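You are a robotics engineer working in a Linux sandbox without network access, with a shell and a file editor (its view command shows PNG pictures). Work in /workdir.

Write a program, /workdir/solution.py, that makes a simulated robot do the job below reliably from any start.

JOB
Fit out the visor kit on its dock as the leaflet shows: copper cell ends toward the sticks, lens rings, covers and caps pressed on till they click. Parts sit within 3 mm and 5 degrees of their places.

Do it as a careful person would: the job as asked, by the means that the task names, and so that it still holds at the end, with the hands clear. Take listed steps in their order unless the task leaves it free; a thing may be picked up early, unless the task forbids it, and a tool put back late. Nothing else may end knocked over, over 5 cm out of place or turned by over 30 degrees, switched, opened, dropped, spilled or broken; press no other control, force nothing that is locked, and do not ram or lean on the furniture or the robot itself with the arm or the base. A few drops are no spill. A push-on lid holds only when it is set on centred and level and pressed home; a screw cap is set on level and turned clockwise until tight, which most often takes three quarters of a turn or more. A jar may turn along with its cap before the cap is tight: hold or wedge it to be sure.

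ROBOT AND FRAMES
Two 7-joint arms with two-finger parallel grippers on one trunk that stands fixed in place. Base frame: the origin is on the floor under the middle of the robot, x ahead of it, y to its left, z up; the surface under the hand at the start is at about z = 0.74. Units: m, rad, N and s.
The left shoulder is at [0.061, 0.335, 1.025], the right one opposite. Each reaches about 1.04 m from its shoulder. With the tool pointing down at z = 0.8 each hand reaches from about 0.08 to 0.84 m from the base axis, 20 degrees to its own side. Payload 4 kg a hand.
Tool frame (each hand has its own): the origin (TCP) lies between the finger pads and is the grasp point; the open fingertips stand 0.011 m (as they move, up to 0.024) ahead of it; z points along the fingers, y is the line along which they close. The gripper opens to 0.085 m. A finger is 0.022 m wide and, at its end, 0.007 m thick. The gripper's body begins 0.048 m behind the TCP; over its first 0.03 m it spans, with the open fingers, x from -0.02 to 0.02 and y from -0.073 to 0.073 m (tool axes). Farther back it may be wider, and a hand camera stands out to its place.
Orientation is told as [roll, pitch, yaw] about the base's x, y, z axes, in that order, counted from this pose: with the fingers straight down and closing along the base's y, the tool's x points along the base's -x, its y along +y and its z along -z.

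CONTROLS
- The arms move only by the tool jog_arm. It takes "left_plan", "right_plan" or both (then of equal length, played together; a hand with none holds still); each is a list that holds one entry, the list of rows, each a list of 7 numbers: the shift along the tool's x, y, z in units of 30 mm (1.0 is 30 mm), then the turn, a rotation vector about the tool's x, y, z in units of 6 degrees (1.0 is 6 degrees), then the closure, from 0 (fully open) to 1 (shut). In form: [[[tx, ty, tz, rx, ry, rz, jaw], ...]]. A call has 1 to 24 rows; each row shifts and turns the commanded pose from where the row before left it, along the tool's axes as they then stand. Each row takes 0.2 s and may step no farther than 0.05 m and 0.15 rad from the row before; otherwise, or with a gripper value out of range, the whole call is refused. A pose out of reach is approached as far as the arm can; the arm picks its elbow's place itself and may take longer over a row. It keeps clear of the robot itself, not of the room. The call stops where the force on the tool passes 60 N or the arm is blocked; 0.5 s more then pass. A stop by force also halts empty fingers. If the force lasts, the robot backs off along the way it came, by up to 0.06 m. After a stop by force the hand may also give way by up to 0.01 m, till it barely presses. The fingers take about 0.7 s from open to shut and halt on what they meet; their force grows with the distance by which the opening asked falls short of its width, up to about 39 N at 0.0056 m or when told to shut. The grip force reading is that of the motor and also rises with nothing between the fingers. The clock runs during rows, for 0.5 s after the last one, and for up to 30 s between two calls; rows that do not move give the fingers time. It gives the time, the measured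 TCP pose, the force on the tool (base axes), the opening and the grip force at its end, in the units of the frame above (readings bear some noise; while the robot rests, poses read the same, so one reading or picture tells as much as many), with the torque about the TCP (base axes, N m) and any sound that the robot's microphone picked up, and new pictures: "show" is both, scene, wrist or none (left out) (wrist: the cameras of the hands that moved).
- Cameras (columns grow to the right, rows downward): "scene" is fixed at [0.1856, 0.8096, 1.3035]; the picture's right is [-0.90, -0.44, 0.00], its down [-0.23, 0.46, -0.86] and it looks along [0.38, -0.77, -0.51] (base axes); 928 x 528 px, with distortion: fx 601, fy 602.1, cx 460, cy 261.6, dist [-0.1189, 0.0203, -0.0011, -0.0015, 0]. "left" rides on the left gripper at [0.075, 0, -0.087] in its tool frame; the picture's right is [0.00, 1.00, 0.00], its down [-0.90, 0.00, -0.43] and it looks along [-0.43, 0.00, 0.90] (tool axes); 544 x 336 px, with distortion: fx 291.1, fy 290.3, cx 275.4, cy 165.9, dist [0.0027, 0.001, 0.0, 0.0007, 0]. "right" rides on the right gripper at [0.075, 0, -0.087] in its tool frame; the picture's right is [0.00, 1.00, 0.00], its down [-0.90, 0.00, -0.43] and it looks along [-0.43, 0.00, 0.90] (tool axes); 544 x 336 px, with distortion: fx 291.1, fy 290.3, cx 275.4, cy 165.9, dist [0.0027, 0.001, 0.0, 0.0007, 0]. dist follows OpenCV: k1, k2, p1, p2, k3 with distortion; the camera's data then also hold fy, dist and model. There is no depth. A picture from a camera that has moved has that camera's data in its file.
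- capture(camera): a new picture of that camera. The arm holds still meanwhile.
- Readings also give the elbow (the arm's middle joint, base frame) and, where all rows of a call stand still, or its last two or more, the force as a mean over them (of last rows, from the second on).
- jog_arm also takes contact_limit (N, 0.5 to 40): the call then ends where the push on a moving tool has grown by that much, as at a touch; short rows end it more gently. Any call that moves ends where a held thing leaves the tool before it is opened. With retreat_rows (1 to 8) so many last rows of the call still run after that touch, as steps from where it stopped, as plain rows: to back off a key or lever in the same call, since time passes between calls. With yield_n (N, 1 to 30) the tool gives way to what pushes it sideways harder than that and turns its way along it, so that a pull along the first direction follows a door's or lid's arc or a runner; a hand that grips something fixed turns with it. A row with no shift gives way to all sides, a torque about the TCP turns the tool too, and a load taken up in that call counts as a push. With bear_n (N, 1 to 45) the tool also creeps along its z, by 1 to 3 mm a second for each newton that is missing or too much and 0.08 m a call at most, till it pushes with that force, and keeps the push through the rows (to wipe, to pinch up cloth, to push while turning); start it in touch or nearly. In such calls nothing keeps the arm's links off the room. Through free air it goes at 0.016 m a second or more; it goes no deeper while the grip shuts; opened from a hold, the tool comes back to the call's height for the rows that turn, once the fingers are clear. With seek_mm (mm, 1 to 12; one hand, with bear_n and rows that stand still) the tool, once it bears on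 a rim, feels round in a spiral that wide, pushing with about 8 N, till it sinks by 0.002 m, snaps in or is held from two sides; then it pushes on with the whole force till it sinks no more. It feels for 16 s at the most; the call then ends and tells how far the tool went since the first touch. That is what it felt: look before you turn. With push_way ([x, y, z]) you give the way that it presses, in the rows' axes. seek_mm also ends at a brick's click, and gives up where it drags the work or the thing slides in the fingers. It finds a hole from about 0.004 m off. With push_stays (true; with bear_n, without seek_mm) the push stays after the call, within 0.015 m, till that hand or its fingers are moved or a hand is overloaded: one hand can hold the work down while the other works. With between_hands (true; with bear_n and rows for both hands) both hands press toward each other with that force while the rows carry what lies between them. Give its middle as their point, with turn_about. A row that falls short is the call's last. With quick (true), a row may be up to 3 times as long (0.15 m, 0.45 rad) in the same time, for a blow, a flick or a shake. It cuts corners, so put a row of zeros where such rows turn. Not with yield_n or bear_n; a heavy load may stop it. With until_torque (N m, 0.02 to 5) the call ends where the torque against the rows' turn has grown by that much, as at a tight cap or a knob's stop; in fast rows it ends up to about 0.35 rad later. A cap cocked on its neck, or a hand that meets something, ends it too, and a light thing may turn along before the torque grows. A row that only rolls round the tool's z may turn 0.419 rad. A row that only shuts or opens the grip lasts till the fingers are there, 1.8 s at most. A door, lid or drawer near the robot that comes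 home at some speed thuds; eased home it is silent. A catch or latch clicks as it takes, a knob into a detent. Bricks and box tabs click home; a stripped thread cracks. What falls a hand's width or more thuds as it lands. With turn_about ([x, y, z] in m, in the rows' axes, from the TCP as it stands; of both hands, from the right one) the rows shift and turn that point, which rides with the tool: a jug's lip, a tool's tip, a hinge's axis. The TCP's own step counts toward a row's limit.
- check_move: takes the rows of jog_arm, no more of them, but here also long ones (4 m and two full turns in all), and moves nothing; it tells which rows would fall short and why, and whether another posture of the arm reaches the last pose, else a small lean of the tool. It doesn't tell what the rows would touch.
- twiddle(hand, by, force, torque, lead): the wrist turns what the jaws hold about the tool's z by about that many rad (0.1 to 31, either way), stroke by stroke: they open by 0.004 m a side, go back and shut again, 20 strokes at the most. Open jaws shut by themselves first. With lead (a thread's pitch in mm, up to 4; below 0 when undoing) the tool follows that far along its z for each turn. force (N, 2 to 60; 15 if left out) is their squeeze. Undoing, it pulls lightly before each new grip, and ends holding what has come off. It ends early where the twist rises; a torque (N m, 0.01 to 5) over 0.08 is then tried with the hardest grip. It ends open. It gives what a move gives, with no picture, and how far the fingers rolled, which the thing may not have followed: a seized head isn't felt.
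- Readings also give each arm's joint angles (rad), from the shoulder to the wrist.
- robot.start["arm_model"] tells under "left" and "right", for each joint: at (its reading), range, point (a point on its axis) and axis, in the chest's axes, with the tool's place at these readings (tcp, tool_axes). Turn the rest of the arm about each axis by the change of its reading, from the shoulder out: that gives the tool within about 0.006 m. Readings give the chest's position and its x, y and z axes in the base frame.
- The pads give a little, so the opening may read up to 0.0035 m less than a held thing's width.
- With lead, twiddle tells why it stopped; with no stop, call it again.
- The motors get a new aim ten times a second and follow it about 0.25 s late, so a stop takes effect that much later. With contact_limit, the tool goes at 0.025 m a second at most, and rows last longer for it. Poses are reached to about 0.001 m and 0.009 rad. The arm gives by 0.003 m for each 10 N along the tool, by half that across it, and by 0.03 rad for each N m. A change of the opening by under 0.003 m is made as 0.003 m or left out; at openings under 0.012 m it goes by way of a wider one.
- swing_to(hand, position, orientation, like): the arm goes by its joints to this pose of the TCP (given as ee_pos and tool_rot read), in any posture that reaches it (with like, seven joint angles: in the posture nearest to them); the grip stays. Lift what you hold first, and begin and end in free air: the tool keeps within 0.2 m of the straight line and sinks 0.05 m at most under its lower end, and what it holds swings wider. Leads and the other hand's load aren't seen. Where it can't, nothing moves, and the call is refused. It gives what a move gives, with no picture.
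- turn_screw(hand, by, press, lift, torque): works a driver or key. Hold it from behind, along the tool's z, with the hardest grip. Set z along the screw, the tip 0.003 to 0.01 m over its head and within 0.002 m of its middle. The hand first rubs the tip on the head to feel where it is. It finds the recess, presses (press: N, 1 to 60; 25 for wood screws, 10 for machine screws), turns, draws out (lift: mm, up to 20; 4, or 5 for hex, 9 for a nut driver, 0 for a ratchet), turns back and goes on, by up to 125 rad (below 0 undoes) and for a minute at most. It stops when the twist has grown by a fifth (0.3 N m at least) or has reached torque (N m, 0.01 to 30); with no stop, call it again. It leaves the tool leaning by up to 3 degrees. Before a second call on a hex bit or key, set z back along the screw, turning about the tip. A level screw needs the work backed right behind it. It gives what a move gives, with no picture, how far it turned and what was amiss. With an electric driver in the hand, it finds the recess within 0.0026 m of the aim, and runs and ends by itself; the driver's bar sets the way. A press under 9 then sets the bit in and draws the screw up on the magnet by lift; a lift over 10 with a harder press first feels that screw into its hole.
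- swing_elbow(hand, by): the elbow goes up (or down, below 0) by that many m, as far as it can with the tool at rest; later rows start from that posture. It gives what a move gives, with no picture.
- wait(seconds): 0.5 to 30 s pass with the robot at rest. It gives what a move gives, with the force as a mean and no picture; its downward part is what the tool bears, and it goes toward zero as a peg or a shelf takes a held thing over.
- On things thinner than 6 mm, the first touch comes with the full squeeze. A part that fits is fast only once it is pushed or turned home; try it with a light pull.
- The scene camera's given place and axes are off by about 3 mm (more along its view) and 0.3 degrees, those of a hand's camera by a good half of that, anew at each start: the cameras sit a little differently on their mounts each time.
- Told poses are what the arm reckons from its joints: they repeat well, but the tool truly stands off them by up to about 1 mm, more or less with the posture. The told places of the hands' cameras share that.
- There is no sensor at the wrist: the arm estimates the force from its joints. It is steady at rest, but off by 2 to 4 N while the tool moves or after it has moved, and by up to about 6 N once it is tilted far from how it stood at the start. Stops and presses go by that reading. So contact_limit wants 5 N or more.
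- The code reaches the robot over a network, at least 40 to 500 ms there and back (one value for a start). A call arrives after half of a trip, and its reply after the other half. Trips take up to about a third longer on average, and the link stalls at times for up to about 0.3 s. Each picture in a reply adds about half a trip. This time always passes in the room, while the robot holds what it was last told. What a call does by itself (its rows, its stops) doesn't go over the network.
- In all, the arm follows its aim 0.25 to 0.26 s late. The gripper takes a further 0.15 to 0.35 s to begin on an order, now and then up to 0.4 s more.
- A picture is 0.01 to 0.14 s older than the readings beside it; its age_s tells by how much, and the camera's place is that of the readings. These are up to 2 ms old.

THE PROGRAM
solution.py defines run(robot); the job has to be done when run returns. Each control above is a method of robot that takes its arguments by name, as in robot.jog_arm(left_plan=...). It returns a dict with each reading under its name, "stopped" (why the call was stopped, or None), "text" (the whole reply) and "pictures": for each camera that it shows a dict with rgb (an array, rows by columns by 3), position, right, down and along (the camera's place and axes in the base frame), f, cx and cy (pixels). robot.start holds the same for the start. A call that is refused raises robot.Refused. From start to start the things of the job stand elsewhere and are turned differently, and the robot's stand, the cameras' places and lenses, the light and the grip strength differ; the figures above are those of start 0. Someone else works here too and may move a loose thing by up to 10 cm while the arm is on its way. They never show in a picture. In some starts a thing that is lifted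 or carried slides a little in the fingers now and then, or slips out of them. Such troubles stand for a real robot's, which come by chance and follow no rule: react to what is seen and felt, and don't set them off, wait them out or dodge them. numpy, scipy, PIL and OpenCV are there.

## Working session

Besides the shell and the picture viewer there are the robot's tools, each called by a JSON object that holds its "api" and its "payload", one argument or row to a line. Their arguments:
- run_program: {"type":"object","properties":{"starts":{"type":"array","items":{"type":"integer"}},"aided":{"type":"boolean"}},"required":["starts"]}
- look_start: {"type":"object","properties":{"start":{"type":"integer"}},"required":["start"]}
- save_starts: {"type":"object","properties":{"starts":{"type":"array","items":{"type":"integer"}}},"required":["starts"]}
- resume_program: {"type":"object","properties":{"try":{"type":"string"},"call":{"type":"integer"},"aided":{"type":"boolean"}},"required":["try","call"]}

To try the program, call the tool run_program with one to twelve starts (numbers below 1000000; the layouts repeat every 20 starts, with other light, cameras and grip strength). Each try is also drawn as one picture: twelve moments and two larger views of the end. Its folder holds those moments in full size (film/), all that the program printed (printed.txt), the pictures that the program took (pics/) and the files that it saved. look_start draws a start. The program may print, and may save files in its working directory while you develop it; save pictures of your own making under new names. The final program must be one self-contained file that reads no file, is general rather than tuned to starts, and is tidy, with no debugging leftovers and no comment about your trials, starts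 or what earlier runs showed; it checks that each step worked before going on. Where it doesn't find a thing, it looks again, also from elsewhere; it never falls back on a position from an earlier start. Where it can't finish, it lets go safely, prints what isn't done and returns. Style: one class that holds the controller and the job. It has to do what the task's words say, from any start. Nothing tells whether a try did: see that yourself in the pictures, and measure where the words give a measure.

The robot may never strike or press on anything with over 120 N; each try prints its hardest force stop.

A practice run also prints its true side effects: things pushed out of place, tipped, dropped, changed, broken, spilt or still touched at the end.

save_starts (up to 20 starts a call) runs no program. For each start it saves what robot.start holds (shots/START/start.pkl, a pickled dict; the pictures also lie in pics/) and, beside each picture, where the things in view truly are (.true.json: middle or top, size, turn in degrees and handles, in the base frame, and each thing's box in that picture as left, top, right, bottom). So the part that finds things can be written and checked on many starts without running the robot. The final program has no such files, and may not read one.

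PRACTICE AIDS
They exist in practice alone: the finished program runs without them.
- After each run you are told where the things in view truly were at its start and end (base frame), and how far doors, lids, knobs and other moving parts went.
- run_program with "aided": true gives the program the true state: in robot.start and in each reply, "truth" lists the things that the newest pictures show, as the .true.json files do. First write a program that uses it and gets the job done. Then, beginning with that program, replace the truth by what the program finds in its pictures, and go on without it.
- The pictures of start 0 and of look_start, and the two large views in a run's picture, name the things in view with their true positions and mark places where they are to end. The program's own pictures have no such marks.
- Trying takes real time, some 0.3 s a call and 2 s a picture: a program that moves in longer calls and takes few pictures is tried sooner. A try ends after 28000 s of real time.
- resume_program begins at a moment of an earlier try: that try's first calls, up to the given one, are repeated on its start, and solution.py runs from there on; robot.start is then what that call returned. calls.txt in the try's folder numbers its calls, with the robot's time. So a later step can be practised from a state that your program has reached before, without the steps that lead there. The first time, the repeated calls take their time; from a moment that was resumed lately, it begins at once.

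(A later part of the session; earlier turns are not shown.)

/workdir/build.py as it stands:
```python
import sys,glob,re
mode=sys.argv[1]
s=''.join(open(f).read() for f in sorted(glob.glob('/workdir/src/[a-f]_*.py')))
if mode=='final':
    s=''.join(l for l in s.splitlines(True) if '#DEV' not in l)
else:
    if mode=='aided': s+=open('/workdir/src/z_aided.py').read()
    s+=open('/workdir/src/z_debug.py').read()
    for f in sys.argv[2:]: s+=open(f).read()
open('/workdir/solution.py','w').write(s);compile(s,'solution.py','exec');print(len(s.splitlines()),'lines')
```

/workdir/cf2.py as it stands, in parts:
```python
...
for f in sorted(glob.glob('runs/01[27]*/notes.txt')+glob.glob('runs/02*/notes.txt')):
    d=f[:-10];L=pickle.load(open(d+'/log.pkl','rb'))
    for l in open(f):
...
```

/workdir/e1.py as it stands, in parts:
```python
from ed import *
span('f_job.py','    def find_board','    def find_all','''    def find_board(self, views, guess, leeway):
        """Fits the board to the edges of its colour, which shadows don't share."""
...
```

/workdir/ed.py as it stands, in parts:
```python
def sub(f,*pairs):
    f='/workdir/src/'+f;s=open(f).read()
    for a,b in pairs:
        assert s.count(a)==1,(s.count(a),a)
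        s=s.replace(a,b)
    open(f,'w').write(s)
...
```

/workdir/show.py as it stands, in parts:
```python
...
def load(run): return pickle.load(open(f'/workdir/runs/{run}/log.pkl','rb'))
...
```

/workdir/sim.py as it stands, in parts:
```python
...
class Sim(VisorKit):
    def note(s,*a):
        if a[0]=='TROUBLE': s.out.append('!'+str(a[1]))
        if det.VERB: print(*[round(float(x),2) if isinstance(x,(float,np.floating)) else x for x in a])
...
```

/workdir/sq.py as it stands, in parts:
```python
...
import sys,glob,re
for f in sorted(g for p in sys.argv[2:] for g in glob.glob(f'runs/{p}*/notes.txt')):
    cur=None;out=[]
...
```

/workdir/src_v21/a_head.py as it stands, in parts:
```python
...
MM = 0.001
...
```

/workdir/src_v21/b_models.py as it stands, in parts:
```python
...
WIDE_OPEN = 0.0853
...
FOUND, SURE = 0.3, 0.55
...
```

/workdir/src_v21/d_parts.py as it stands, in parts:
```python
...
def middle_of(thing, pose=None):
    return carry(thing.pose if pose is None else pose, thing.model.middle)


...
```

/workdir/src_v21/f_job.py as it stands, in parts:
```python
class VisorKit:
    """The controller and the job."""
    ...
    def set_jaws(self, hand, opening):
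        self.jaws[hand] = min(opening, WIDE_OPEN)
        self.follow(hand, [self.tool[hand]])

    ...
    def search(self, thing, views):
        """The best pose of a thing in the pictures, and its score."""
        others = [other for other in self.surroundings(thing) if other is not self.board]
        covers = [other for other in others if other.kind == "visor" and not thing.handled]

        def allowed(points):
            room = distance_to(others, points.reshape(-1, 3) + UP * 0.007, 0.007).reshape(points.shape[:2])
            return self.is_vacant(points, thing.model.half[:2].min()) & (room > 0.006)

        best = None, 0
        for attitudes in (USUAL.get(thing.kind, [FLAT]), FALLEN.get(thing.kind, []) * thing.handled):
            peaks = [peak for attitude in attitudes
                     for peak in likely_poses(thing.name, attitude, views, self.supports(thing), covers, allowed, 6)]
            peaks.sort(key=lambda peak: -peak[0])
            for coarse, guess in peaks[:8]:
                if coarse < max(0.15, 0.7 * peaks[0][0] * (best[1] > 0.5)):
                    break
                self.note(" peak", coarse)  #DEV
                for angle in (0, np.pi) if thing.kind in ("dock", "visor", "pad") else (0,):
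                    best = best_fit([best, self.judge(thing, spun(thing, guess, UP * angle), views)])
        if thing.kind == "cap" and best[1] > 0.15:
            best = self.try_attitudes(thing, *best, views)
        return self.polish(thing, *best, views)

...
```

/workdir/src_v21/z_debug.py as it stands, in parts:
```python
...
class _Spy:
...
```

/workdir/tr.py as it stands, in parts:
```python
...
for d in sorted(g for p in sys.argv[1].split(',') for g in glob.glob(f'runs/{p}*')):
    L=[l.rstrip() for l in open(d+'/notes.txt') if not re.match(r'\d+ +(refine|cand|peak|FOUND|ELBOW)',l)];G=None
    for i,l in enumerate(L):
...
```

{"api": "run_program", "payload": {
  "starts": [68,63,77,65,76,78,61,72],
  "aided": true
}}

```text
start 68: the program ran to its end; ended at 707 s after 456 calls; force stops 0; side effects: none; picture: runs/021_start68/film.png
truly, at the start (base frame, m): charging dock middle [0.561, -0.017, 0.761], turned -89.0 degrees; trial visor middle [0.72, 0.09, 0.777], turned -89.0 degrees; face pad middle [0.722, -0.125, 0.762], turned -89.0 degrees; power pack middle [0.789, -0.426, 0.75], turned -153.0 degrees; control wand middle [0.509, 0.201, 0.764], turned -88.0 degrees; battery cell middle [0.514, 0.336, 0.756], turned -116.0 degrees; control wand middle [0.6, -0.242, 0.764], turned -90.0 degrees; battery cell middle [0.636, -0.296, 0.756], turned -82.0 degrees; blue lens ring middle [0.709, -0.317, 0.756], turned -11.0 degrees; cell cover middle [0.729, 0.344, 0.755], turned -144.0 degrees; stick cap middle [0.623, 0.227, 0.756], turned 104.0 degrees; red lens ring middle [0.727, 0.246, 0.756], turned -64.0 degrees; cell cover middle [0.542, -0.292, 0.755], turned -88.0 degrees; stick cap middle [0.608, -0.34, 0.756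], turned 6.0 degrees; visor kit board middle [0.629, -0.016, 0.75], turned -89.0 degrees
truly, at the end (base frame, m): charging dock middle [0.562, -0.017, 0.761], turned -89.0 degrees; trial visor middle [0.585, -0.017, 0.791], turned -89.0 degrees; face pad middle [0.584, -0.018, 0.822], turned -89.0 degrees; power pack middle [0.393, 0.0, 0.764], turned -180.0 degrees; control wand middle [0.561, 0.112, 0.778], turned -89.0 degrees; control wand middle [0.564, -0.147, 0.778], turned -90.0 degrees; blue lens ring middle [0.586, 0.015, 0.819], turned -73.0 degrees; cell cover middle [0.536, -0.148, 0.789], turned 90.0 degrees; stick cap middle [0.603, 0.113, 0.793], turned 16.0 degrees; red lens ring middle [0.587, -0.049, 0.819], turned 126.0 degrees; cell cover middle [0.533, 0.112, 0.789], turned -89.0 degrees; visor kit board middle [0.63, -0.016, 0.75], turned -89.0 degrees
Trying again: the cover slipped out of the fingers.
                                        ~~~~~~~~~~~~~~~~~~~~~~~~~~~^~~~~~~~~~~~~~~
TypeError: can't multiply sequence by non-int of type 'numpy.bool'

real 977 cpu 85 wall -0.621 elbow -0.4248

start 63: the program ran to its end; ended at 840 s after 483 calls; force stops 0; side effects: none; picture: runs/021_start63/film.png
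truly, at the start (base frame, m): charging dock middle [0.572, -0.028, 0.761], turned -90.0 degrees; trial visor middle [0.732, 0.077, 0.777], turned -90.0 degrees; face pad middle [0.743, -0.148, 0.762], turned 100.0 degrees; power pack middle [0.612, -0.32, 0.773], turned -16.0 degrees; control wand middle [0.565, 0.194, 0.764], turned -94.0 degrees; battery cell middle [0.759, 0.257, 0.756], turned -74.0 degrees; control wand middle [0.495, -0.318, 0.764], turned 93.0 degrees; battery cell middle [0.643, -0.395, 0.756], turned 136.0 degrees; blue lens ring middle [0.747, -0.385, 0.756], turned 74.0 degrees; cell cover middle [0.508, 0.262, 0.755], turned 102.0 degrees; stick cap middle [0.608, 0.351, 0.747], turned -158.0 degrees; red lens ring middle [0.769, 0.344, 0.755], turned 55.0 degrees; cell cover middle [0.496, -0.406, 0.751], turned -86.0 degrees; stick cap middle [0.703, -0.272, 0.756], turned -70.0 degrees; visor kit board middle [0.64, -0.028, 0.75], turned -90.0 degrees
truly, at the end (base frame, m): charging dock middle [0.573, -0.028, 0.761], turned -90.0 degrees; trial visor middle [0.596, -0.029, 0.791], turned -90.0 degrees; face pad middle [0.595, -0.028, 0.822], turned -90.0 degrees; power pack middle [0.521, -0.029, 0.787], turned -90.0 degrees; control wand middle [0.574, 0.101, 0.778], turned -90.0 degrees; control wand middle [0.572, -0.159, 0.778], turned -90.0 degrees; blue lens ring middle [0.598, 0.003, 0.819], turned 16.0 degrees; cell cover middle [0.546, 0.101, 0.789], turned 90.0 degrees; stick cap middle [0.616, 0.101, 0.793], turned -25.0 degrees; red lens ring middle [0.598, -0.061, 0.819], turned 43.0 degrees; cell cover middle [0.544, -0.159, 0.789], turned 90.0 degrees
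The kit is fitted out.
real 1107 cpu 81 wall -0.634 elbow -0.4941

start 77: the program ran to its end; ended at 791 s after 510 calls; force stops 0; side effects: none; picture: runs/021_start77/film.png
truly, at the start (base frame, m): charging dock middle [0.569, 0.093, 0.761], turned -91.0 degrees; trial visor middle [0.73, 0.196, 0.777], turned -91.0 degrees; face pad middle [0.728, -0.019, 0.762], turned -91.0 degrees; power pack middle [0.709, -0.218, 0.773], turned -21.0 degrees; control wand middle [0.564, 0.315, 0.764], turned -95.0 degrees; battery cell middle [0.798, 0.378, 0.754], turned 87.0 degrees; control wand middle [0.62, -0.156, 0.764], turned -163.0 degrees; battery cell middle [0.607, -0.278, 0.756], turned 157.0 degrees; blue lens ring middle [0.765, -0.284, 0.754], turned 92.0 degrees; cell cover middle [0.556, 0.433, 0.755], turned 171.0 degrees; stick cap middle [0.786, 0.333, 0.756], turned -90.0 degrees; red lens ring middle [0.705, 0.36, 0.756], turned 15.0 degrees; cell cover middle [0.533, -0.141, 0.755], turned 133.0 degrees; stick cap middle [0.699, -0.155, 0.756], turned 95.0 degrees
truly, at the end (base frame, m): charging dock middle [0.57, 0.093, 0.761], turned -91.0 degrees; trial visor middle [0.593, 0.093, 0.791], turned -91.0 degrees; face pad middle [0.593, 0.094, 0.822], turned -91.0 degrees; power pack middle [0.518, 0.094, 0.787], turned -90.0 degrees; control wand middle [0.571, 0.223, 0.778], turned -90.0 degrees; control wand middle [0.569, -0.037, 0.778], turned -90.0 degrees; blue lens ring middle [0.595, 0.125, 0.819], turned -164.0 degrees; cell cover middle [0.543, 0.223, 0.789], turned 89.0 degrees; stick cap middle [0.613, 0.223, 0.793], turned 148.0 degrees; red lens ring middle [0.595, 0.061, 0.819], turned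 -48.0 degrees; cell cover middle [0.541, -0.037, 0.789], turned 89.0 degrees; visor kit board middle [0.638, 0.092, 0.75], turned -91.0 degrees
Trying again: the cell is not where it was.
The kit is fitted out.
real 1021 cpu 109 wall -0.512 elbow -0.409

start 65: the program ran to its end; ended at 826 s after 485 calls; force stops 0; side effects: none; picture: runs/021_start65/film.png
truly, at the start (base frame, m): charging dock middle [0.563, 0.068, 0.761], turned -91.0 degrees; trial visor middle [0.724, 0.171, 0.777], turned -91.0 degrees; face pad middle [0.722, -0.044, 0.762], turned -91.0 degrees; power pack middle [0.649, -0.338, 0.755], turned -41.0 degrees; control wand middle [0.532, 0.342, 0.764], turned 174.0 degrees; battery cell middle [0.583, 0.487, 0.747], turned -74.0 degrees; control wand middle [0.554, -0.154, 0.764], turned -87.0 degrees; battery cell middle [0.6, -0.23, 0.756], turned -73.0 degrees; blue lens ring middle [0.674, -0.183, 0.756], turned -91.0 degrees; cell cover middle [0.78, 0.342, 0.755], turned -76.0 degrees; stick cap middle [0.64, 0.347, 0.756], turned 175.0 degrees; red lens ring middle [0.682, 0.431, 0.756], turned -81.0 degrees; cell cover middle [0.766, -0.251, 0.755], turned -148.0 degrees; stick cap middle [0.591, -0.313, 0.749], turned 0.0 degrees; visor kit board middle [0.631, 0.067, 0.75], turned -91.0 degrees; visor kit leaflet middle [0.91, 0.095, 0.873], turned -90.0 degrees
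truly, at the end (base frame, m): charging dock middle [0.564, 0.068, 0.761], turned -91.0 degrees; trial visor middle [0.586, 0.067, 0.791], turned -91.0 degrees; face pad middle [0.586, 0.068, 0.822], turned -91.0 degrees; power pack middle [0.394, 0.0, 0.75], turned 30.0 degrees; control wand middle [0.565, 0.197, 0.778], turned -91.0 degrees; control wand middle [0.564, -0.062, 0.778], turned -91.0 degrees; blue lens ring middle [0.589, 0.099, 0.819], turned -165.0 degrees; cell cover middle [0.537, 0.197, 0.789], turned -90.0 degrees; stick cap middle [0.607, 0.197, 0.793], turned -141.0 degrees; red lens ring middle [0.588, 0.035, 0.819], turned 148.0 degrees; cell cover middle [0.536, -0.062, 0.789], turned -91.0 degrees; stick cap middle [0.606, -0.063, 0.793], turned -48.0 degrees; visor kit board middle [0.632, 0.067, 0.75], turned -91.0 degrees
                                        ~~~~~~~~~~~~~~~~~~~~~~~~~~~^~~~~~~~~~~~~~~
TypeError: can't multiply sequence by non-int of type 'numpy.bool'

real 1109 cpu 194 wall -0.538 elbow -0.3709

start 76: the program ran to its end; ended at 970 s after 496 calls; force stops 0; side effects: none; picture: runs/021_start76/film.png
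truly, at the start (base frame, m): charging dock middle [0.572, -0.078, 0.761], turned -90.0 degrees; trial visor middle [0.732, 0.027, 0.777], turned -90.0 degrees; face pad middle [0.732, -0.188, 0.762], turned -90.0 degrees; power pack middle [0.653, -0.465, 0.77], turned 49.0 degrees; control wand middle [0.484, 0.258, 0.764], turned -101.0 degrees; battery cell middle [0.583, 0.261, 0.756], turned 26.0 degrees; control wand middle [0.565, -0.3, 0.764], turned -86.0 degrees; battery cell middle [0.579, -0.387, 0.756], turned -81.0 degrees; blue lens ring middle [0.795, -0.383, 0.754], turned -18.0 degrees; cell cover middle [0.741, 0.178, 0.755], turned -74.0 degrees; stick cap middle [0.595, 0.16, 0.756], turned 153.0 degrees; red lens ring middle [0.751, 0.274, 0.756], turned 143.0 degrees; cell cover middle [0.502, -0.375, 0.755], turned 44.0 degrees; stick cap middle [0.584, -0.475, 0.747], turned -15.0 degrees; visor kit board middle [0.64, -0.078, 0.75], turned -90.0 degrees
truly, at the end (base frame, m): charging dock middle [0.573, -0.078, 0.761], turned -90.0 degrees; trial visor middle [0.596, -0.079, 0.791], turned -90.0 degrees; face pad middle [0.596, -0.079, 0.822], turned -90.0 degrees; power pack middle [0.521, -0.078, 0.787], turned 90.0 degrees; control wand middle [0.573, 0.051, 0.778], turned -90.0 degrees; control wand middle [0.573, -0.209, 0.778], turned -90.0 degrees; blue lens ring middle [0.598, -0.047, 0.819], turned 120.0 degrees; cell cover middle [0.545, -0.209, 0.789], turned -90.0 degrees; red lens ring middle [0.598, -0.111, 0.819], turned 38.0 degrees; cell cover middle [0.545, 0.051, 0.789], turned 90.0 degrees; stick cap middle [0.615, 0.051, 0.793], turned 94.0 degrees
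The kit is fitted out.
real 1219 cpu 118 wall -0.683 elbow -0.5441

start 78: the program ran to its end; ended at 831 s after 490 calls; force stops 0; side effects: none; picture: runs/021_start78/film.png
truly, at the start (base frame, m): charging dock middle [0.572, 0.122, 0.761], turned -90.0 degrees; trial visor middle [0.732, 0.227, 0.777], turned -90.0 degrees; face pad middle [0.732, 0.012, 0.762], turned -90.0 degrees; power pack middle [0.612, -0.247, 0.773], turned 21.0 degrees; control wand middle [0.539, 0.373, 0.764], turned -118.0 degrees; battery cell middle [0.648, 0.48, 0.756], turned 57.0 degrees; control wand middle [0.565, -0.1, 0.764], turned -86.0 degrees; battery cell middle [0.682, -0.178, 0.756], turned 34.0 degrees; blue lens ring middle [0.782, -0.16, 0.756], turned 143.0 degrees; cell cover middle [0.552, 0.501, 0.753], turned -119.0 degrees; stick cap middle [0.735, 0.349, 0.756], turned -119.0 degrees; red lens ring middle [0.775, 0.437, 0.756], turned 104.0 degrees; cell cover middle [0.482, -0.218, 0.752], turned 7.0 degrees; stick cap middle [0.75, -0.26, 0.749], turned -180.0 degrees; visor kit board middle [0.64, 0.122, 0.75], turned -90.0 degrees
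truly, at the end (base frame, m): charging dock middle [0.574, 0.122, 0.761], turned -90.0 degrees; trial visor middle [0.596, 0.121, 0.791], turned -90.0 degrees; face pad middle [0.597, 0.121, 0.822], turned -90.0 degrees; power pack middle [0.52, 0.122, 0.787], turned 90.0 degrees; control wand middle [0.574, 0.251, 0.778], turned -90.0 degrees; control wand middle [0.574, -0.008, 0.778], turned -90.0 degrees; blue lens ring middle [0.598, 0.153, 0.819], turned -136.0 degrees; cell cover middle [0.546, 0.251, 0.789], turned -90.0 degrees; stick cap middle [0.616, 0.251, 0.793], turned 143.0 degrees; red lens ring middle [0.598, 0.089, 0.819], turned 179.0 degrees; cell cover middle [0.546, -0.008, 0.789], turned -90.0 degrees; visor kit board middle [0.641, 0.122, 0.75], turned -90.0 degrees
The kit is fitted out.
real 1094 cpu 104 wall -0.483 elbow -0.3679

start 61: the program ran to its end; ended at 810 s after 472 calls; force stops 0; side effects: none; picture: runs/021_start61/film.png
truly, at the start (base frame, m): charging dock middle [0.627, -0.036, 0.761], turned -89.0 degrees; trial visor middle [0.786, 0.071, 0.777], turned -89.0 degrees; face pad middle [0.788, -0.144, 0.762], turned -89.0 degrees; power pack middle [0.743, -0.35, 0.773], turned 154.0 degrees; control wand middle [0.618, 0.186, 0.764], turned -93.0 degrees; battery cell middle [0.751, 0.22, 0.756], turned -131.0 degrees; control wand middle [0.622, -0.258, 0.764], turned -85.0 degrees; battery cell middle [0.632, -0.395, 0.756], turned -177.0 degrees; blue lens ring middle [0.742, -0.285, 0.756], turned -89.0 degrees; cell cover middle [0.539, 0.331, 0.752], turned 96.0 degrees; stick cap middle [0.81, 0.202, 0.756], turned -1.0 degrees; red lens ring middle [0.792, 0.317, 0.756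], turned 163.0 degrees; cell cover middle [0.57, -0.409, 0.754], turned 27.0 degrees; stick cap middle [0.646, -0.318, 0.756], turned 68.0 degrees; visor kit board middle [0.695, -0.035, 0.75], turned -89.0 degrees
truly, at the end (base frame, m): charging dock middle [0.628, -0.036, 0.761], turned -89.0 degrees; trial visor middle [0.651, -0.036, 0.791], turned -89.0 degrees; face pad middle [0.651, -0.036, 0.822], turned -90.0 degrees; power pack middle [0.576, -0.037, 0.787], turned 91.0 degrees; control wand middle [0.629, -0.166, 0.778], turned -90.0 degrees; control wand middle [0.627, 0.093, 0.778], turned -90.0 degrees; blue lens ring middle [0.653, -0.004, 0.819], turned 146.0 degrees; cell cover middle [0.599, 0.093, 0.789], turned 91.0 degrees; stick cap middle [0.669, 0.094, 0.793], turned -134.0 degrees; red lens ring middle [0.653, -0.068, 0.819], turned 84.0 degrees; cell cover middle [0.601, -0.166, 0.789], turned 91.0 degrees
Trying again: the fingers missed the visor.
The kit is fitted out.
real 1053 cpu 92 wall -0.639 elbow -0.39

start 72: the program ran to its end; ended at 722 s after 475 calls; force stops 0; side effects: none; picture: runs/021_start72/film.png
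truly, at the start (base frame, m): charging dock middle [0.487, -0.055, 0.759], turned 175.0 degrees; trial visor middle [0.687, 0.128, 0.777], turned -11.0 degrees; face pad middle [0.732, -0.088, 0.762], turned -90.0 degrees; power pack middle [0.785, -0.268, 0.773], turned -55.0 degrees; control wand middle [0.511, 0.153, 0.764], turned -137.0 degrees; battery cell middle [0.614, 0.37, 0.756], turned 83.0 degrees; control wand middle [0.565, -0.2, 0.764], turned -86.0 degrees; battery cell middle [0.62, -0.303, 0.761], turned 90.0 degrees; blue lens ring middle [0.688, -0.253, 0.756], turned -178.0 degrees; cell cover middle [0.482, 0.332, 0.752], turned 0.0 degrees; stick cap middle [0.717, 0.253, 0.756], turned 81.0 degrees; red lens ring middle [0.796, 0.314, 0.754], turned 100.0 degrees; cell cover middle [0.498, -0.349, 0.753], turned -4.0 degrees; stick cap middle [0.752, -0.343, 0.756], turned 117.0 degrees; visor kit board middle [0.64, 0.022, 0.75], turned -90.0 degrees
truly, at the end (base frame, m): charging dock middle [0.487, -0.055, 0.759], turned 175.0 degrees; trial visor middle [0.483, -0.077, 0.789], turned 175.0 degrees; face pad middle [0.482, -0.077, 0.82], turned 175.0 degrees; power pack middle [0.491, -0.002, 0.785], turned -5.0 degrees; control wand middle [0.615, -0.066, 0.782], turned 175.0 degrees; control wand middle [0.357, -0.044, 0.771], turned 175.0 degrees; blue lens ring middle [0.513, -0.082, 0.818], turned 91.0 degrees; cell cover middle [0.359, -0.016, 0.781], turned -5.0 degrees; stick cap middle [0.353, -0.086, 0.785], turned 147.0 degrees; red lens ring middle [0.45, -0.076, 0.815], turned -27.0 degrees; cell cover middle [0.617, -0.038, 0.793], turned 175.0 degrees; stick cap middle [0.611, -0.108, 0.796], turned 68.0 degrees
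The kit is fitted out.
real 965 cpu 90 wall -0.582 elbow -0.4382
```

```bash
cd /workdir && cat ed.py && python3 - <<'E'
from ed import *
sub('f_job.py',("FALLEN.get(thing.kind, []) * thing.handled):","FALLEN.get(thing.kind, []) if thing.handled else []):"))
E
python3 tr.py 021 5; grep -c leant runs/021*/texts.txt; cat /tmp/s0.txt
```

```text
def sub(f,*pairs):
    f='/workdir/src/'+f;s=open(f).read()
    for a,b in pairs:
        assert s.count(a)==1,(s.count(a),a)
        s=s.replace(a,b)
    open(f,'w').write(s)
def span(f,a,b,new):
    f='/workdir/src/'+f;s=open(f).read();i=s.index(a);j=s.index(b,i) if b else len(s)
    open(f,'w').write(s[:i]+new+s[j:])
-- 021_start61 94 TROUBLE the fingers missed the visor
     46 calibrated right [ 1.8 2.42 -0.41] 1.0
     46 plan visor left 2.46 0.014 True 20.07 19.92
     85 relocated visor 0.78 [-0.29 0.53 0.55] [0. 0. 1.]
     89 hover visor 0.73
     93 gripped 0.0449 39.5 [-0.7, 0.4, 0.8] [ 0.03 -0.29 -0.09]
     truth ([0.786, 0.071, 0.777], -89.0, 0) ([0.786, 0.071, 0.777], -89.0, 0)
-- 021_start68 454 TROUBLE the cover slipped out of the fingers
     438 seated cell 0.65
     438 plan cover left 1.22 0.014 True 0.0169 0.41
     444 relocated cover 0.62 [ 0.09 -0.53 0.22] [ 0. -0. 1.]
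     448 hover cover 0.7
     451 gripped 0.0277 38.5 [-2.4, -0.9, 0.0] [ 0.21 -0.04 -0.39]
     truth ([0.729, 0.344, 0.755], -144.0, 0) ([0.709, 0.289, 0.755], -132.0, 0)
-- 021_start77 318 TROUBLE the cell is not where it was
     303 seated wand [-0.04 -0.38 -0.9 ] 0.81 0.81 False
     303 plan cell right 0.81 0.014 True 0.0041 0.78
     313 relocated cell 0.12 [84.61 95.13 -0.26] [ 0. -1. 0.]
     313 plan cell right 0.81 0.014 True 0.0041 0.78
     318 relocated cell 0.12 [ 87.96 107.84 -0.26] [ 0. -1. 0.]
     truth ([0.816, -0.398, 0.747], -30.0, 125) ([0.816, -0.398, 0.747], -30.0, 125)
runs/021_start61/texts.txt:0
runs/021_start63/texts.txt:0
runs/021_start65/texts.txt:0
runs/021_start68/texts.txt:0
runs/021_start72/texts.txt:0
runs/021_start76/texts.txt:0
runs/021_start77/texts.txt:0
runs/021_start78/texts.txt:0
07 16 17 cap* r 4.7 49/5 
08  0 9  
08 10 14 cap* r 3.7 49/13 
08 15 47 cap l 3.9 29/28 
08 19 42  
08  3 38  
08  6 39 cap* r 2.9 6/21; cap* r 4.9 28/34 
12 12 8  
12 14 10  
12 17 7  
12  7 8  
```

```bash
cd /workdir && grep -n "gripped" runs/021_start61/notes.txt | head -3; awk '/^# (3[0-9]|4[0-5]) /{p=1} /^# 46 /{p=0} p' runs/021_start61/texts.txt | cut -c1-230 | grep -v '^$' | tail -32; grep -h "gripped" runs/02[01]*/notes.txt | awk '$3>0.035 && $3<0.047 {print $3}' | sort | uniq -c | tr '\n' ' '
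```

```text
200:93 gripped 0.0449 39.5 [-0.7, 0.4, 0.8] [ 0.03 -0.29 -0.09]
255:150 gripped 0.0399 38.0 [-0.9, 0.2, 2.3] [-0.27 -0.17  1.99]
270:195 gripped 0.0488 37.7 [-2.7, 1.0, -1.1] [-0.29 -0.12 -0.13]
# 30 capture {'camera': 'left'} [] 
taken
# 31 jog_arm {'left_plan': 1} [('l', [0.7845, 0.1023, 0.9152], [-1.8, -2.6, -1.9], 0.0544, 0.2379)] 
t: 87.5
# 32 jog_arm {'left_plan': 2} [('l', [0.7845, 0.104, 0.861], [0.5, -0.1, -0.6], 0.0544, 0.2419)] 
t: 88.8
# 33 capture {'camera': 'left'} [] 
taken
# 34 jog_arm {'left_plan': 8, 'contact_limit': 8} [('l', [0.7843, 0.1029, 0.8207], [-0.7, 0.7, 0.4], 0.0544, 0.234)] 
t: 91.6
# 35 jog_arm {'left_plan': 1} [('l', [0.7844, 0.1031, 0.8211], [-0.7, 0.4, 0.8], 0.0449, 0.234)] 
t: 93.1
# 36 jog_arm {'left_plan': 1} [('l', [0.7844, 0.1032, 0.821], [-0.6, 0.8, 0.4], 0.0588, 0.234)] 
t: 94.5
# 37 jog_arm {'left_plan': 4} [('l', [0.7842, 0.1031, 0.8667], [-0.8, -0.6, -4.0], 0.0588, 0.237)] 
t: 96.1
# 38 jog_arm {'left_plan': 1} [('l', [0.7843, 0.1032, 0.8663], [-0.6, -0.6, -3.5], 0.0852, 0.237)] 
t: 97.5
# 39 jog_arm {'left_plan': 11} [('l', [0.4851, 0.1008, 0.9917], [0.0, -0.8, 0.6], 0.0852, 0.2849)] 
t: 100.6
# 40 capture {'camera': 'left'} [] 
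taken
# 41 jog_arm {'left_plan': 7} [('l', [0.6843, 0.0989, 0.9889], [-0.1, 0.4, -0.2], 0.0852, 0.255)] 
t: 103.2
# 42 capture {'camera': 'left'} [] 
taken
# 43 jog_arm {'left_plan': 9} [('l', [0.684, 0.3591, 0.9914], [-0.6, -1.1, -1.2], 0.0852, 0.3891)] 
t: 106.3
# 44 capture {'camera': 'left'} [] 
taken
# 45 jog_arm {'left_plan': 7} [('l', [0.4834, 0.3594, 0.9909], [0.0, -2.3, 0.7], 0.0852, 0.355)] 
t: 109.0
      9 0.0399      36 0.04       3 0.0401       6 0.0402       1 0.0449 
```

```bash
cd /workdir && python3 - <<'E'
import glob,re
for d in sorted(glob.glob('runs/01[2-9]*')+glob.glob('runs/02*')):
    try: L=open(d+'/notes.txt').read().split('\n')
    except: continue
    g=None
    for l in L:
        if ' gripped ' in l: g=int(l.split()[0])
        if 'slipped' in l:
            t=int(l.split()[0])
            T=open(d+'/texts.txt').read()
            B=T.split('\n# ')
            hit=[b for b in B if re.search(r'\nt: ([\d.]+)',b) and abs(float(re.search(r'\nt: ([\d.]+)',b).group(1))-t)<.6]
            h=hit[-1] if hit else ''
            print(d[5:],l.split('the ')[1][:10],'dt',t-g if g else None,re.sub(r'\s+',' ',h)[:60+20],'|',re.findall(r'heard.*|stopped.*',h)[:2].__str__()[:110])
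E
```

```text
017_start28 pack slipp dt 3 505 jog_arm {'right_plan': 24} [('r', [0.3908, 0.0604, 0.8049], [-1.0, -1.9, -0. | ['stopped in row 4 (right hand): the held thing left the tool; the commanded pose is now the measured one']
017_start34 cover slip dt 8 745 jog_arm {'left_plan': 4} [('l', [0.5445, 0.198, 0.8875], [0.3, 0.4, -2.8], 0 | ['stopped in row 4 (left hand): the held thing left the tool; the commanded pose is now the measured one']
017_start36 blue ring  dt 4 61 jog_arm {'right_plan': 1} [('r', [0.7072, -0.2733, 0.8352], [1.1, -1.2, 1.0], | []
017_start36 pad slippe dt 3 152 jog_arm {'right_plan': 11} [('r', [0.6934, -0.1888, 0.8248], [-0.2, 0.5, 0.3 | ['stopped in row 1 (right hand): the held thing left the tool; the commanded pose is now the measured one']
020_start47 cover slip dt 6 320 jog_arm {'left_plan': 14} [('l', [0.4108, 0.096, 0.8811], [0.7, 1.5, 0.6], 0 | ['stopped in row 14 (left hand): the held thing left the tool; the commanded pose is now the measured one']
020_start58 cover slip dt 1 618 jog_arm {'left_plan': 3} [('l', [0.5421, 0.5184, 0.7961], [-0.9, -1.6, -0.8] | ['stopped in row 3 (left hand): the held thing left the tool; the commanded pose is now the measured one']
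020_start58 pack slipp dt 1 831 jog_arm {'right_plan': 3} [('r', [0.6124, -0.2463, 0.8182], [-0.7, 0.6, -0.9 | ['stopped in row 3 (right hand): the held thing left the tool; the commanded pose is now the measured one']
021_start68 cover slip dt 3 305 jog_arm {'left_plan': 14} [('l', [0.6836, 0.2499, 0.8806], [-0.9, 0.9, -1.5] | ['stopped in row 7 (left hand): the held thing left the tool; the commanded pose is now the measured one']
```

```bash
cd /workdir && cat > x4.py <<'E'
# dev only: loses parts at random points of a carry, to exercise the recovery
_follow=VisorKit.follow;_pick=VisorKit.pick_up
_rng=np.random.default_rng();_P={'visor':0.35,'pad':0.6,'wand':0.5,'pack':0.6}
def _pick2(self,part,plan):
    self.doom=None
    _pick(self,part,plan)
    if not getattr(part,'fell',0):
        part.fell=1
        if _rng.random()<_P.get(part.kind,0.5): self.doom=int(_rng.integers(0,20))
def _follow2(self,hand,poses,**o):
    if self.hold and getattr(self,'doom',None) is not None and not o:
        if self.doom<len(poses):
            k=self.doom;self.doom=None
            if k: _follow(self,hand,poses[:k])
            self.note('LOSE',self.hold.part.name,middle_of(self.hold.part,self.tool[hand]@self.hold.pose)/MM)
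            j=self.jaws[hand];self.jaws[hand]=min(self.hold.width+0.012,WIDE_OPEN)
            _follow(self,hand,poses[k:k+4]);self.set_jaws(hand,j)
        else: self.doom-=len(poses)
    return _follow(self,hand,poses,**o)
VisorKit.pick_up=_pick2;VisorKit.follow=_follow2
def run(robot):
    t0=time.time();k=VisorKit(_Spy(robot));p=builtins.print
    globals()['print']=lambda *a,**o: None if not o and str(a[0]).startswith('Trying') else p(*a,**o)
    try: k.run()
    except Exception: print(traceback.format_exc()[-150:]);print(traceback.format_exc(),file=_out,flush=True)
    pickle.dump(_log,open('log.pkl','wb'));print('real',round(time.time()-t0))
E
python3 build.py debug x4.py
```

```text
1730 lines
```

{"api": "run_program", "payload": {
  "starts": [81,84,86,89,91,93],
  "aided": true
}}

```text
start 81: the program ran to its end; ended at 1082 s after 606 calls; force stops 0; side effects: none; picture: runs/022_start81/film.png
truly, at the start (base frame, m): charging dock middle [0.627, -0.036, 0.761], turned -89.0 degrees; trial visor middle [0.786, 0.071, 0.777], turned -89.0 degrees; face pad middle [0.788, -0.144, 0.762], turned -89.0 degrees; power pack middle [0.743, -0.35, 0.773], turned 154.0 degrees; control wand middle [0.618, 0.186, 0.764], turned -93.0 degrees; battery cell middle [0.751, 0.22, 0.756], turned -131.0 degrees; control wand middle [0.622, -0.258, 0.764], turned -85.0 degrees; battery cell middle [0.632, -0.395, 0.756], turned -177.0 degrees; blue lens ring middle [0.742, -0.285, 0.756], turned -89.0 degrees; cell cover middle [0.539, 0.331, 0.752], turned 96.0 degrees; stick cap middle [0.81, 0.202, 0.756], turned -1.0 degrees; red lens ring middle [0.792, 0.317, 0.756], turned 163.0 degrees; cell cover middle [0.57, -0.409,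 0.754], turned 27.0 degrees; stick cap middle [0.646, -0.318, 0.756], turned 68.0 degrees; visor kit board middle [0.695, -0.035, 0.75], turned -89.0 degrees
truly, at the end (base frame, m): charging dock middle [0.628, -0.036, 0.761], turned -89.0 degrees; trial visor middle [0.65, -0.036, 0.791], turned -90.0 degrees; face pad middle [0.65, -0.036, 0.822], turned -90.0 degrees; power pack middle [0.576, -0.036, 0.787], turned 91.0 degrees; control wand middle [0.627, 0.093, 0.778], turned -90.0 degrees; control wand middle [0.629, -0.167, 0.778], turned -89.0 degrees; cell cover middle [0.599, 0.093, 0.789], turned 91.0 degrees; stick cap middle [0.669, 0.094, 0.793], turned -90.0 degrees; cell cover middle [0.601, -0.167, 0.789], turned 90.0 degrees
The kit is fitted out.
real 1245

start 84: the program ran to its end; ended at 2135 s after 1155 calls; force stops 0; side effects: none; picture: runs/022_start84/film.png
truly, at the start (base frame, m): charging dock middle [0.623, -0.008, 0.761], turned -91.0 degrees; trial visor middle [0.785, 0.094, 0.777], turned -91.0 degrees; face pad middle [0.781, -0.121, 0.762], turned -91.0 degrees; power pack middle [0.718, -0.333, 0.773], turned 94.0 degrees; control wand middle [0.606, 0.217, 0.764], turned -93.0 degrees; battery cell middle [0.759, 0.308, 0.756], turned -103.0 degrees; control wand middle [0.537, -0.209, 0.765], turned 89.0 degrees; battery cell middle [0.625, -0.367, 0.756], turned 150.0 degrees; blue lens ring middle [0.731, -0.26, 0.756], turned -91.0 degrees; cell cover middle [0.594, 0.338, 0.755], turned 59.0 degrees; stick cap middle [0.842, 0.222, 0.756], turned 174.0 degrees; red lens ring middle [0.848, 0.346, 0.753], turned 105.0 degrees; cell cover middle [0.538, -0.3, 0.755], turned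 3.0 degrees; stick cap middle [0.776, -0.377, 0.756], turned -102.0 degrees; visor kit board middle [0.691, -0.01, 0.75], turned -91.0 degrees
truly, at the end (base frame, m): charging dock middle [0.623, -0.008, 0.761], turned -91.0 degrees; trial visor middle [0.645, -0.009, 0.791], turned -91.0 degrees; face pad middle [0.781, -0.121, 0.762], turned -91.0 degrees; power pack middle [0.718, -0.333, 0.773], turned 94.0 degrees; control wand middle [0.606, 0.217, 0.764], turned -93.0 degrees; battery cell middle [0.759, 0.308, 0.756], turned -103.0 degrees; control wand middle [0.537, -0.209, 0.765], turned 89.0 degrees; battery cell middle [0.625, -0.367, 0.756], turned 150.0 degrees; blue lens ring middle [0.425, 0.001, 0.764], turned 150.0 degrees; cell cover middle [0.594, 0.338, 0.755], turned 59.0 degrees; stick cap middle [0.842, 0.222, 0.756], turned 174.0 degrees; red lens ring middle [0.848, 0.346, 0.753], turned 105.0 degrees; cell cover middle [0.538, -0.3, 0.755], turned 3.0 degrees; stick cap middle [0.776, -0.377, 0.756], turned -102.0 degrees
Not done: blue ring, red ring, pad, wand, wand, cell, cell, cover, cover, cap, cap, pack.
real 1848

start 86: the program ran to its end; ended at 1879 s after 818 calls; force stops 0; side effects: none; picture: runs/022_start86/film.png
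truly, at the start (base frame, m): charging dock middle [0.494, 0.094, 0.759], turned 7.0 degrees; trial visor middle [0.732, 0.127, 0.777], turned -90.0 degrees; face pad middle [0.732, -0.088, 0.762], turned -90.0 degrees; power pack middle [0.692, -0.256, 0.773], turned 27.0 degrees; control wand middle [0.542, 0.271, 0.764], turned -174.0 degrees; battery cell middle [0.696, 0.386, 0.756], turned -106.0 degrees; control wand middle [0.569, -0.102, 0.764], turned 70.0 degrees; battery cell middle [0.623, -0.198, 0.756], turned 35.0 degrees; blue lens ring middle [0.7, -0.355, 0.754], turned 78.0 degrees; cell cover middle [0.512, 0.398, 0.754], turned -39.0 degrees; stick cap middle [0.584, -0.03, 0.756], turned -124.0 degrees; red lens ring middle [0.626, 0.283, 0.756], turned 41.0 degrees; cell cover middle [0.519, -0.352, 0.754], turned -143.0 degrees; stick cap middle [0.519, -0.194, 0.756], turned -167.0 degrees; visor kit board middle [0.64, 0.022, 0.75], turned -90.0 degrees
truly, at the end (base frame, m): charging dock middle [0.494, 0.094, 0.759], turned 7.0 degrees; trial visor middle [0.491, 0.116, 0.789], turned 7.0 degrees; face pad middle [0.732, -0.088, 0.762], turned -90.0 degrees; power pack middle [0.692, -0.256, 0.773], turned 27.0 degrees; control wand middle [0.542, 0.271, 0.764], turned -174.0 degrees; battery cell middle [0.696, 0.386, 0.756], turned -106.0 degrees; control wand middle [0.569, -0.102, 0.764], turned 70.0 degrees; battery cell middle [0.623, -0.198, 0.756], turned 35.0 degrees; blue lens ring middle [0.397, -0.093, 0.765], turned -180.0 degrees; cell cover middle [0.512, 0.398, 0.754], turned -39.0 degrees; stick cap middle [0.584, -0.03, 0.756], turned -124.0 degrees; red lens ring middle [0.626, 0.283, 0.756], turned 41.0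 degrees; cell cover middle [0.518, -0.351, 0.754], turned -144.0 degrees; stick cap middle [0.519, -0.194, 0.756], turned -167.0 degrees
Not done: blue ring, red ring, pad, wand, wand, cell, cell, cover, cover, cap, cap, pack.
real 1940

start 89: the program ran to its end; ended at 1744 s after 910 calls; force stops 0; side effects: none; picture: runs/022_start89/film.png
truly, at the start (base frame, m): charging dock middle [0.482, -0.041, 0.759], turned -3.0 degrees; trial visor middle [0.732, 0.077, 0.777], turned -90.0 degrees; face pad middle [0.732, -0.138, 0.762], turned -90.0 degrees; power pack middle [0.788, -0.316, 0.773], turned 163.0 degrees; control wand middle [0.506, 0.273, 0.764], turned -81.0 degrees; battery cell middle [0.79, 0.268, 0.756], turned 116.0 degrees; control wand middle [0.565, -0.25, 0.764], turned -86.0 degrees; battery cell middle [0.578, -0.354, 0.756], turned -15.0 degrees; blue lens ring middle [0.685, -0.278, 0.756], turned -90.0 degrees; cell cover middle [0.594, 0.35, 0.753], turned 141.0 degrees; stick cap middle [0.511, 0.191, 0.756], turned 140.0 degrees; red lens ring middle [0.699, 0.325, 0.756], turned -5.0 degrees; cell cover middle [0.5, -0.35, 0.755], turned -141.0 degrees; stick cap middle [0.678, -0.394, 0.756], turned -21.0 degrees; visor kit board middle [0.64, -0.028, 0.75], turned -90.0 degrees
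truly, at the end (base frame, m): charging dock middle [0.482, -0.041, 0.759], turned -3.0 degrees; trial visor middle [0.482, -0.019, 0.789], turned -3.0 degrees; face pad middle [0.49, -0.197, 0.773], turned -25.0 degrees; power pack middle [0.788, -0.316, 0.773], turned 163.0 degrees; control wand middle [0.506, 0.273, 0.764], turned -81.0 degrees; battery cell middle [0.79, 0.268, 0.756], turned 116.0 degrees; control wand middle [0.565, -0.25, 0.764], turned -86.0 degrees; blue lens ring middle [0.449, -0.016, 0.815], turned -51.0 degrees; cell cover middle [0.594, 0.35, 0.753], turned 141.0 degrees; stick cap middle [0.511, 0.191, 0.756], turned 140.0 degrees; red lens ring middle [0.513, -0.019, 0.818], turned 34.0 degrees; cell cover middle [0.5, -0.35, 0.755], turned -141.0 degrees; stick cap middle [0.678, -0.394, 0.756], turned -21.0 degrees
Not done: pad, wand, wand, cell, cell, cover, cover, cap, cap, pack.
real 1844

start 91: the program ran to its end; ended at 2095 s after 1066 calls; force stops 0; side effects: none; picture: runs/022_start91/film.png
truly, at the start (base frame, m): charging dock middle [0.572, 0.022, 0.761], turned -90.0 degrees; trial visor middle [0.732, 0.127, 0.777], turned -90.0 degrees; face pad middle [0.732, -0.088, 0.762], turned -90.0 degrees; power pack middle [0.746, -0.313, 0.773], turned -162.0 degrees; control wand middle [0.587, 0.241, 0.764], turned -97.0 degrees; battery cell middle [0.599, 0.32, 0.756], turned 46.0 degrees; control wand middle [0.483, -0.198, 0.764], turned 98.0 degrees; battery cell middle [0.623, -0.226, 0.756], turned -134.0 degrees; blue lens ring middle [0.718, -0.224, 0.756], turned 9.0 degrees; cell cover middle [0.486, 0.34, 0.754], turned 56.0 degrees; stick cap middle [0.734, 0.278,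 0.756], turned -135.0 degrees; red lens ring middle [0.777, 0.36, 0.756], turned -113.0 degrees; cell cover middle [0.508, -0.345, 0.755], turned 40.0 degrees; stick cap middle [0.574, -0.347, 0.756], turned 12.0 degrees; visor kit board middle [0.64, 0.022, 0.75], turned -90.0 degrees; visor kit leaflet middle [0.92, 0.046, 0.873], turned -90.0 degrees
truly, at the end (base frame, m): charging dock middle [0.572, 0.022, 0.761], turned -90.0 degrees; trial visor middle [0.595, 0.021, 0.791], turned -90.0 degrees; face pad middle [0.67, -0.05, 0.791], turned -91.0 degrees; power pack middle [0.746, -0.313, 0.773], turned -162.0 degrees; control wand middle [0.587, 0.241, 0.764], turned -97.0 degrees; battery cell middle [0.599, 0.32, 0.756], turned 46.0 degrees; control wand middle [0.483, -0.198, 0.764], turned 98.0 degrees; battery cell middle [0.623, -0.226, 0.756], turned -134.0 degrees; blue lens ring middle [0.597, 0.053, 0.819], turned -94.0 degrees; cell cover middle [0.486, 0.34, 0.754], turned 56.0 degrees; stick cap middle [0.734, 0.278, 0.756], turned -135.0 degrees; red lens ring middle [0.597, -0.011, 0.819], turned -82.0 degrees; cell cover middle [0.508, -0.345, 0.755], turned 40.0 degrees; stick cap middle [0.574, -0.347, 0.756], turned 12.0 degrees
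Not done: pad, wand, wand, cell, cell, cover, cover, cap, cap, pack.
real 2292

start 93: the program ran to its end; ended at 1486 s after 706 calls; force stops 0; side effects: none; picture: runs/022_start93/film.png
truly, at the start (base frame, m): charging dock middle [0.628, -0.013, 0.761], turned -89.0 degrees; trial visor middle [0.787, 0.094, 0.777], turned -89.0 degrees; face pad middle [0.789, -0.121, 0.762], turned -89.0 degrees; power pack middle [0.534, -0.373, 0.764], turned 92.0 degrees; control wand middle [0.543, 0.207, 0.765], turned 104.0 degrees; battery cell middle [0.756, 0.306, 0.756], turned 68.0 degrees; control wand middle [0.623, -0.235, 0.764], turned -85.0 degrees; battery cell middle [0.603, -0.3, 0.756], turned -131.0 degrees; blue lens ring middle [0.744, -0.261, 0.756], turned -89.0 degrees; cell cover middle [0.544, 0.301, 0.755], turned -137.0 degrees; stick cap middle [0.718, 0.22, 0.756], turned 179.0 degrees; red lens ring middle [0.823, 0.305, 0.756], turned -86.0 degrees; cell cover middle [0.624, -0.378, 0.755], turned 9.0 degrees; stick cap middle [0.829, -0.255, 0.756], turned -73.0 degrees; visor kit board middle [0.696, -0.012, 0.75], turned -89.0 degrees
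truly, at the end (base frame, m): charging dock middle [0.63, -0.013, 0.761], turned -89.0 degrees; trial visor middle [0.651, -0.013, 0.791], turned -89.0 degrees; face pad middle [0.651, -0.013, 0.822], turned -89.0 degrees; power pack middle [0.577, -0.014, 0.787], turned 91.0 degrees; control wand middle [0.629, 0.117, 0.778], turned -90.0 degrees; control wand middle [0.631, -0.144, 0.778], turned -90.0 degrees; blue lens ring middle [0.653, 0.019, 0.819], turned -157.0 degrees; cell cover middle [0.601, 0.117, 0.789], turned -90.0 degrees; stick cap middle [0.671, 0.118, 0.793], turned -133.0 degrees; red lens ring middle [0.653, -0.045, 0.819], turned -104.0 degrees; cell cover middle [0.603, -0.144, 0.789], turned 90.0 degrees
The kit is fitted out.
real 1637
```

```bash
cd /workdir && cat > ls_.py <<'E'
"""ls_.py RUNPREFIX: each lost part, where it truly came to rest, and the plans/troubles up to its next seating"""
import sys,glob,pickle,numpy as np,re
W={'visor':'trial visor','pad':'face pad','wand':'control wand','cell':'battery cell','cover':'cell cover','cap':'stick cap','red ring':'red lens ring','blue ring':'blue lens ring','pack':'power pack'}
for d in sorted(g for p in sys.argv[1].split(',') for g in glob.glob(f'runs/{p}*')):
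    L=[l.rstrip() for l in open(d+'/notes.txt') if not re.match(r'\d+ +(refine|cand|peak|FOUND|ELBOW)',l)];G=pickle.load(open(d+'/log.pkl','rb'));print('==',d[5:])
    idx=[i for i,l in enumerate(L) if ' LOSE ' in l]
    for i,j in zip(idx,idx[1:]+[len(L)]):
        m=re.match(r'(\d+) LOSE (.*) \[(.*)\]',L[i]);t=int(m[1]);at=np.array(m[3].split(),float)/1000
        a=[u for e in G if t+.6<e['t']<t+50 for u in e['truth'] or [] if u['name']==W[m[2]]];a=sorted(a,key=lambda u:np.linalg.norm(np.subtract(u['centre'],at)))[:1]
        ev=[]
        for l in L[i+1:j]:
            if 'TROUBLE' in l: ev.append(l.split()[0]+'!'+' '.join(l.split()[2:])[:44].replace('the ',''))
            elif ' down ' in l: ev.append('down')
        out=[]
        for x in ev[1:]:
            k=x.split('!')[-1]
            if out and out[-1][1]==k: out[-1][2]+=1
            else: out.append([x,k,1])
        print(t,m[2],at.round(2),*[(u['centre'],u['tilt']) for u in a],'; '.join(x+('*%d'%n if n>1 else '') for x,_,n in out)[:300])
E
python3 ls_.py 022
```

```text
== 022_start81
366 pad [ 0.65 -0.04  0.82] ([0.649, -0.036, 0.822], 0) 
603 cell [ 0.6  -0.22  0.85] ([0.601, -0.209, 0.756], 16) 
934 pack [ 0.59 -0.11  0.88] ([0.566, -0.075, 0.797], 0) 
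== 022_start84
337 blue ring [ 0.69 -0.18  0.83] ([0.683, -0.225, 0.756], 180) 421!right hand was stopped on its way: out o; down; 495!right hand was stopped on its way: out o*9; 1607!blue ring slipped out of fingers; down; 1791!no grip on blue ring*3
== 022_start86
152 blue ring [ 0.67 -0.31  0.83] ([0.562, -0.41, 0.747], 180) down; 248!no grip on blue ring*14
== 022_start89
209 red ring [ 0.52 -0.02  0.81] ([0.513, -0.019, 0.818], 2) 
236 pad [ 0.57 -0.09  0.87] ([0.49, -0.197, 0.773], 166) 267!no grip on pad*15
== 022_start91
288 pad [ 0.71 -0.07  0.85] ([0.67, -0.05, 0.791], 60) 422!pad is nowhere to be seen; 528!fingers missed pad*2; 759!pad is nowhere to be seen*12
== 022_start93
156 blue ring [ 0.73 -0.23  0.79] ([0.716, -0.208, 0.756], 0) 
334 red ring [0.82 0.31 0.78] ([0.814, 0.286, 0.756], 0) 
555 wand [0.55 0.22 0.8 ] ([0.561, 0.222, 0.764], 0) 
770 cell [0.73 0.29 0.79] ([0.719, 0.282, 0.756], 50) 
1093 cap [ 0.74 -0.21  0.81] ([0.709, -0.192, 0.756], 0) 
1232 pack [ 0.55 -0.26  0.83] ([0.518, -0.227, 0.75], 90) down*2
```

```bash
cd /workdir && python3 - <<'E'
import glob,re,pickle,numpy as np
W={'visor':'trial visor','pad':'face pad','wand':'control wand','cell':'battery cell','cover':'cell cover','cap':'stick cap','red ring':'red lens ring','blue ring':'blue lens ring','pack':'power pack'}
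for d in sorted(glob.glob('runs/01[2-9]*')+glob.glob('runs/02[01]*')):
    try: L=open(d+'/notes.txt').read().split('\n')
    except: continue
    for l in L:
        if 'slipped' in l:
            G=pickle.load(open(d+'/log.pkl','rb'));t=int(l.split()[0]);n=re.search('the (.*) slipped',l)[1]
            b={tuple(u['centre']) for e in G if e['t']<t for u in e['truth'] or [] if u['name']==W[n]}
            a={(tuple(u['centre']),u['tilt']) for e in G if t+.6<e['t']<t+45 for u in e['truth'] or [] if u['name']==W[n] and tuple(u['centre']) not in b}
            print(d[5:],t,n,list(a)[:2])
E
grep -v "refine\|cand\|peak\|FOUND" runs/022_start84/notes.txt | awk '$1>330 && $1<500' | cut -c1-140; grep -B1 -A3 "out of reach" runs/022_start84/texts.txt | head -12 | cut -c1-330
```

```text
017_start28 749 pack [((0.398, 0.07, 0.75), 90)]
017_start34 1499 cover []
017_start36 129 blue ring [((0.732, -0.316, 0.756), 0)]
017_start36 280 pad [((0.733, -0.188, 0.762), 0)]
020_start47 502 cover [((0.42, 0.131, 0.746), 0)]
020_start58 966 cover [((0.552, 0.504, 0.752), 15)]
020_start58 1336 pack []
021_start68 454 cover [((0.709, 0.289, 0.755), 0)]
333 gripped 0.0487 36.2 [0.7, -0.6, 1.3] [ 0.08 -0.32  0.7 ]
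337 LOSE blue ring [ 690.9  -180.92  827.01]
340 TROUBLE the blue ring slipped out of the fingers
369 plan blue ring right 3.54 0.014 False 49.02 41.0
396 relocated blue ring 0.63 [-0.39  0.08 -0.08] [ 0. -0. -1.]
410 hover blue ring 0.64
414 gripped 0.0476 35.5 [-1.9, -0.6, -1.2] [0.9  0.21 0.75]
421 TROUBLE the right hand was stopped on its way: out of reach
436     down [ 0.4  -0.69  0.85] [-0.8, -1.2, -3.2] 0.0476 stopped in row 13 (right hand): the force on the tool change {'stopped in row 13 
476 plan blue ring right 3.56 0.014 False 28.01 54.0
495 TROUBLE the right hand was stopped on its way: out of reach
```

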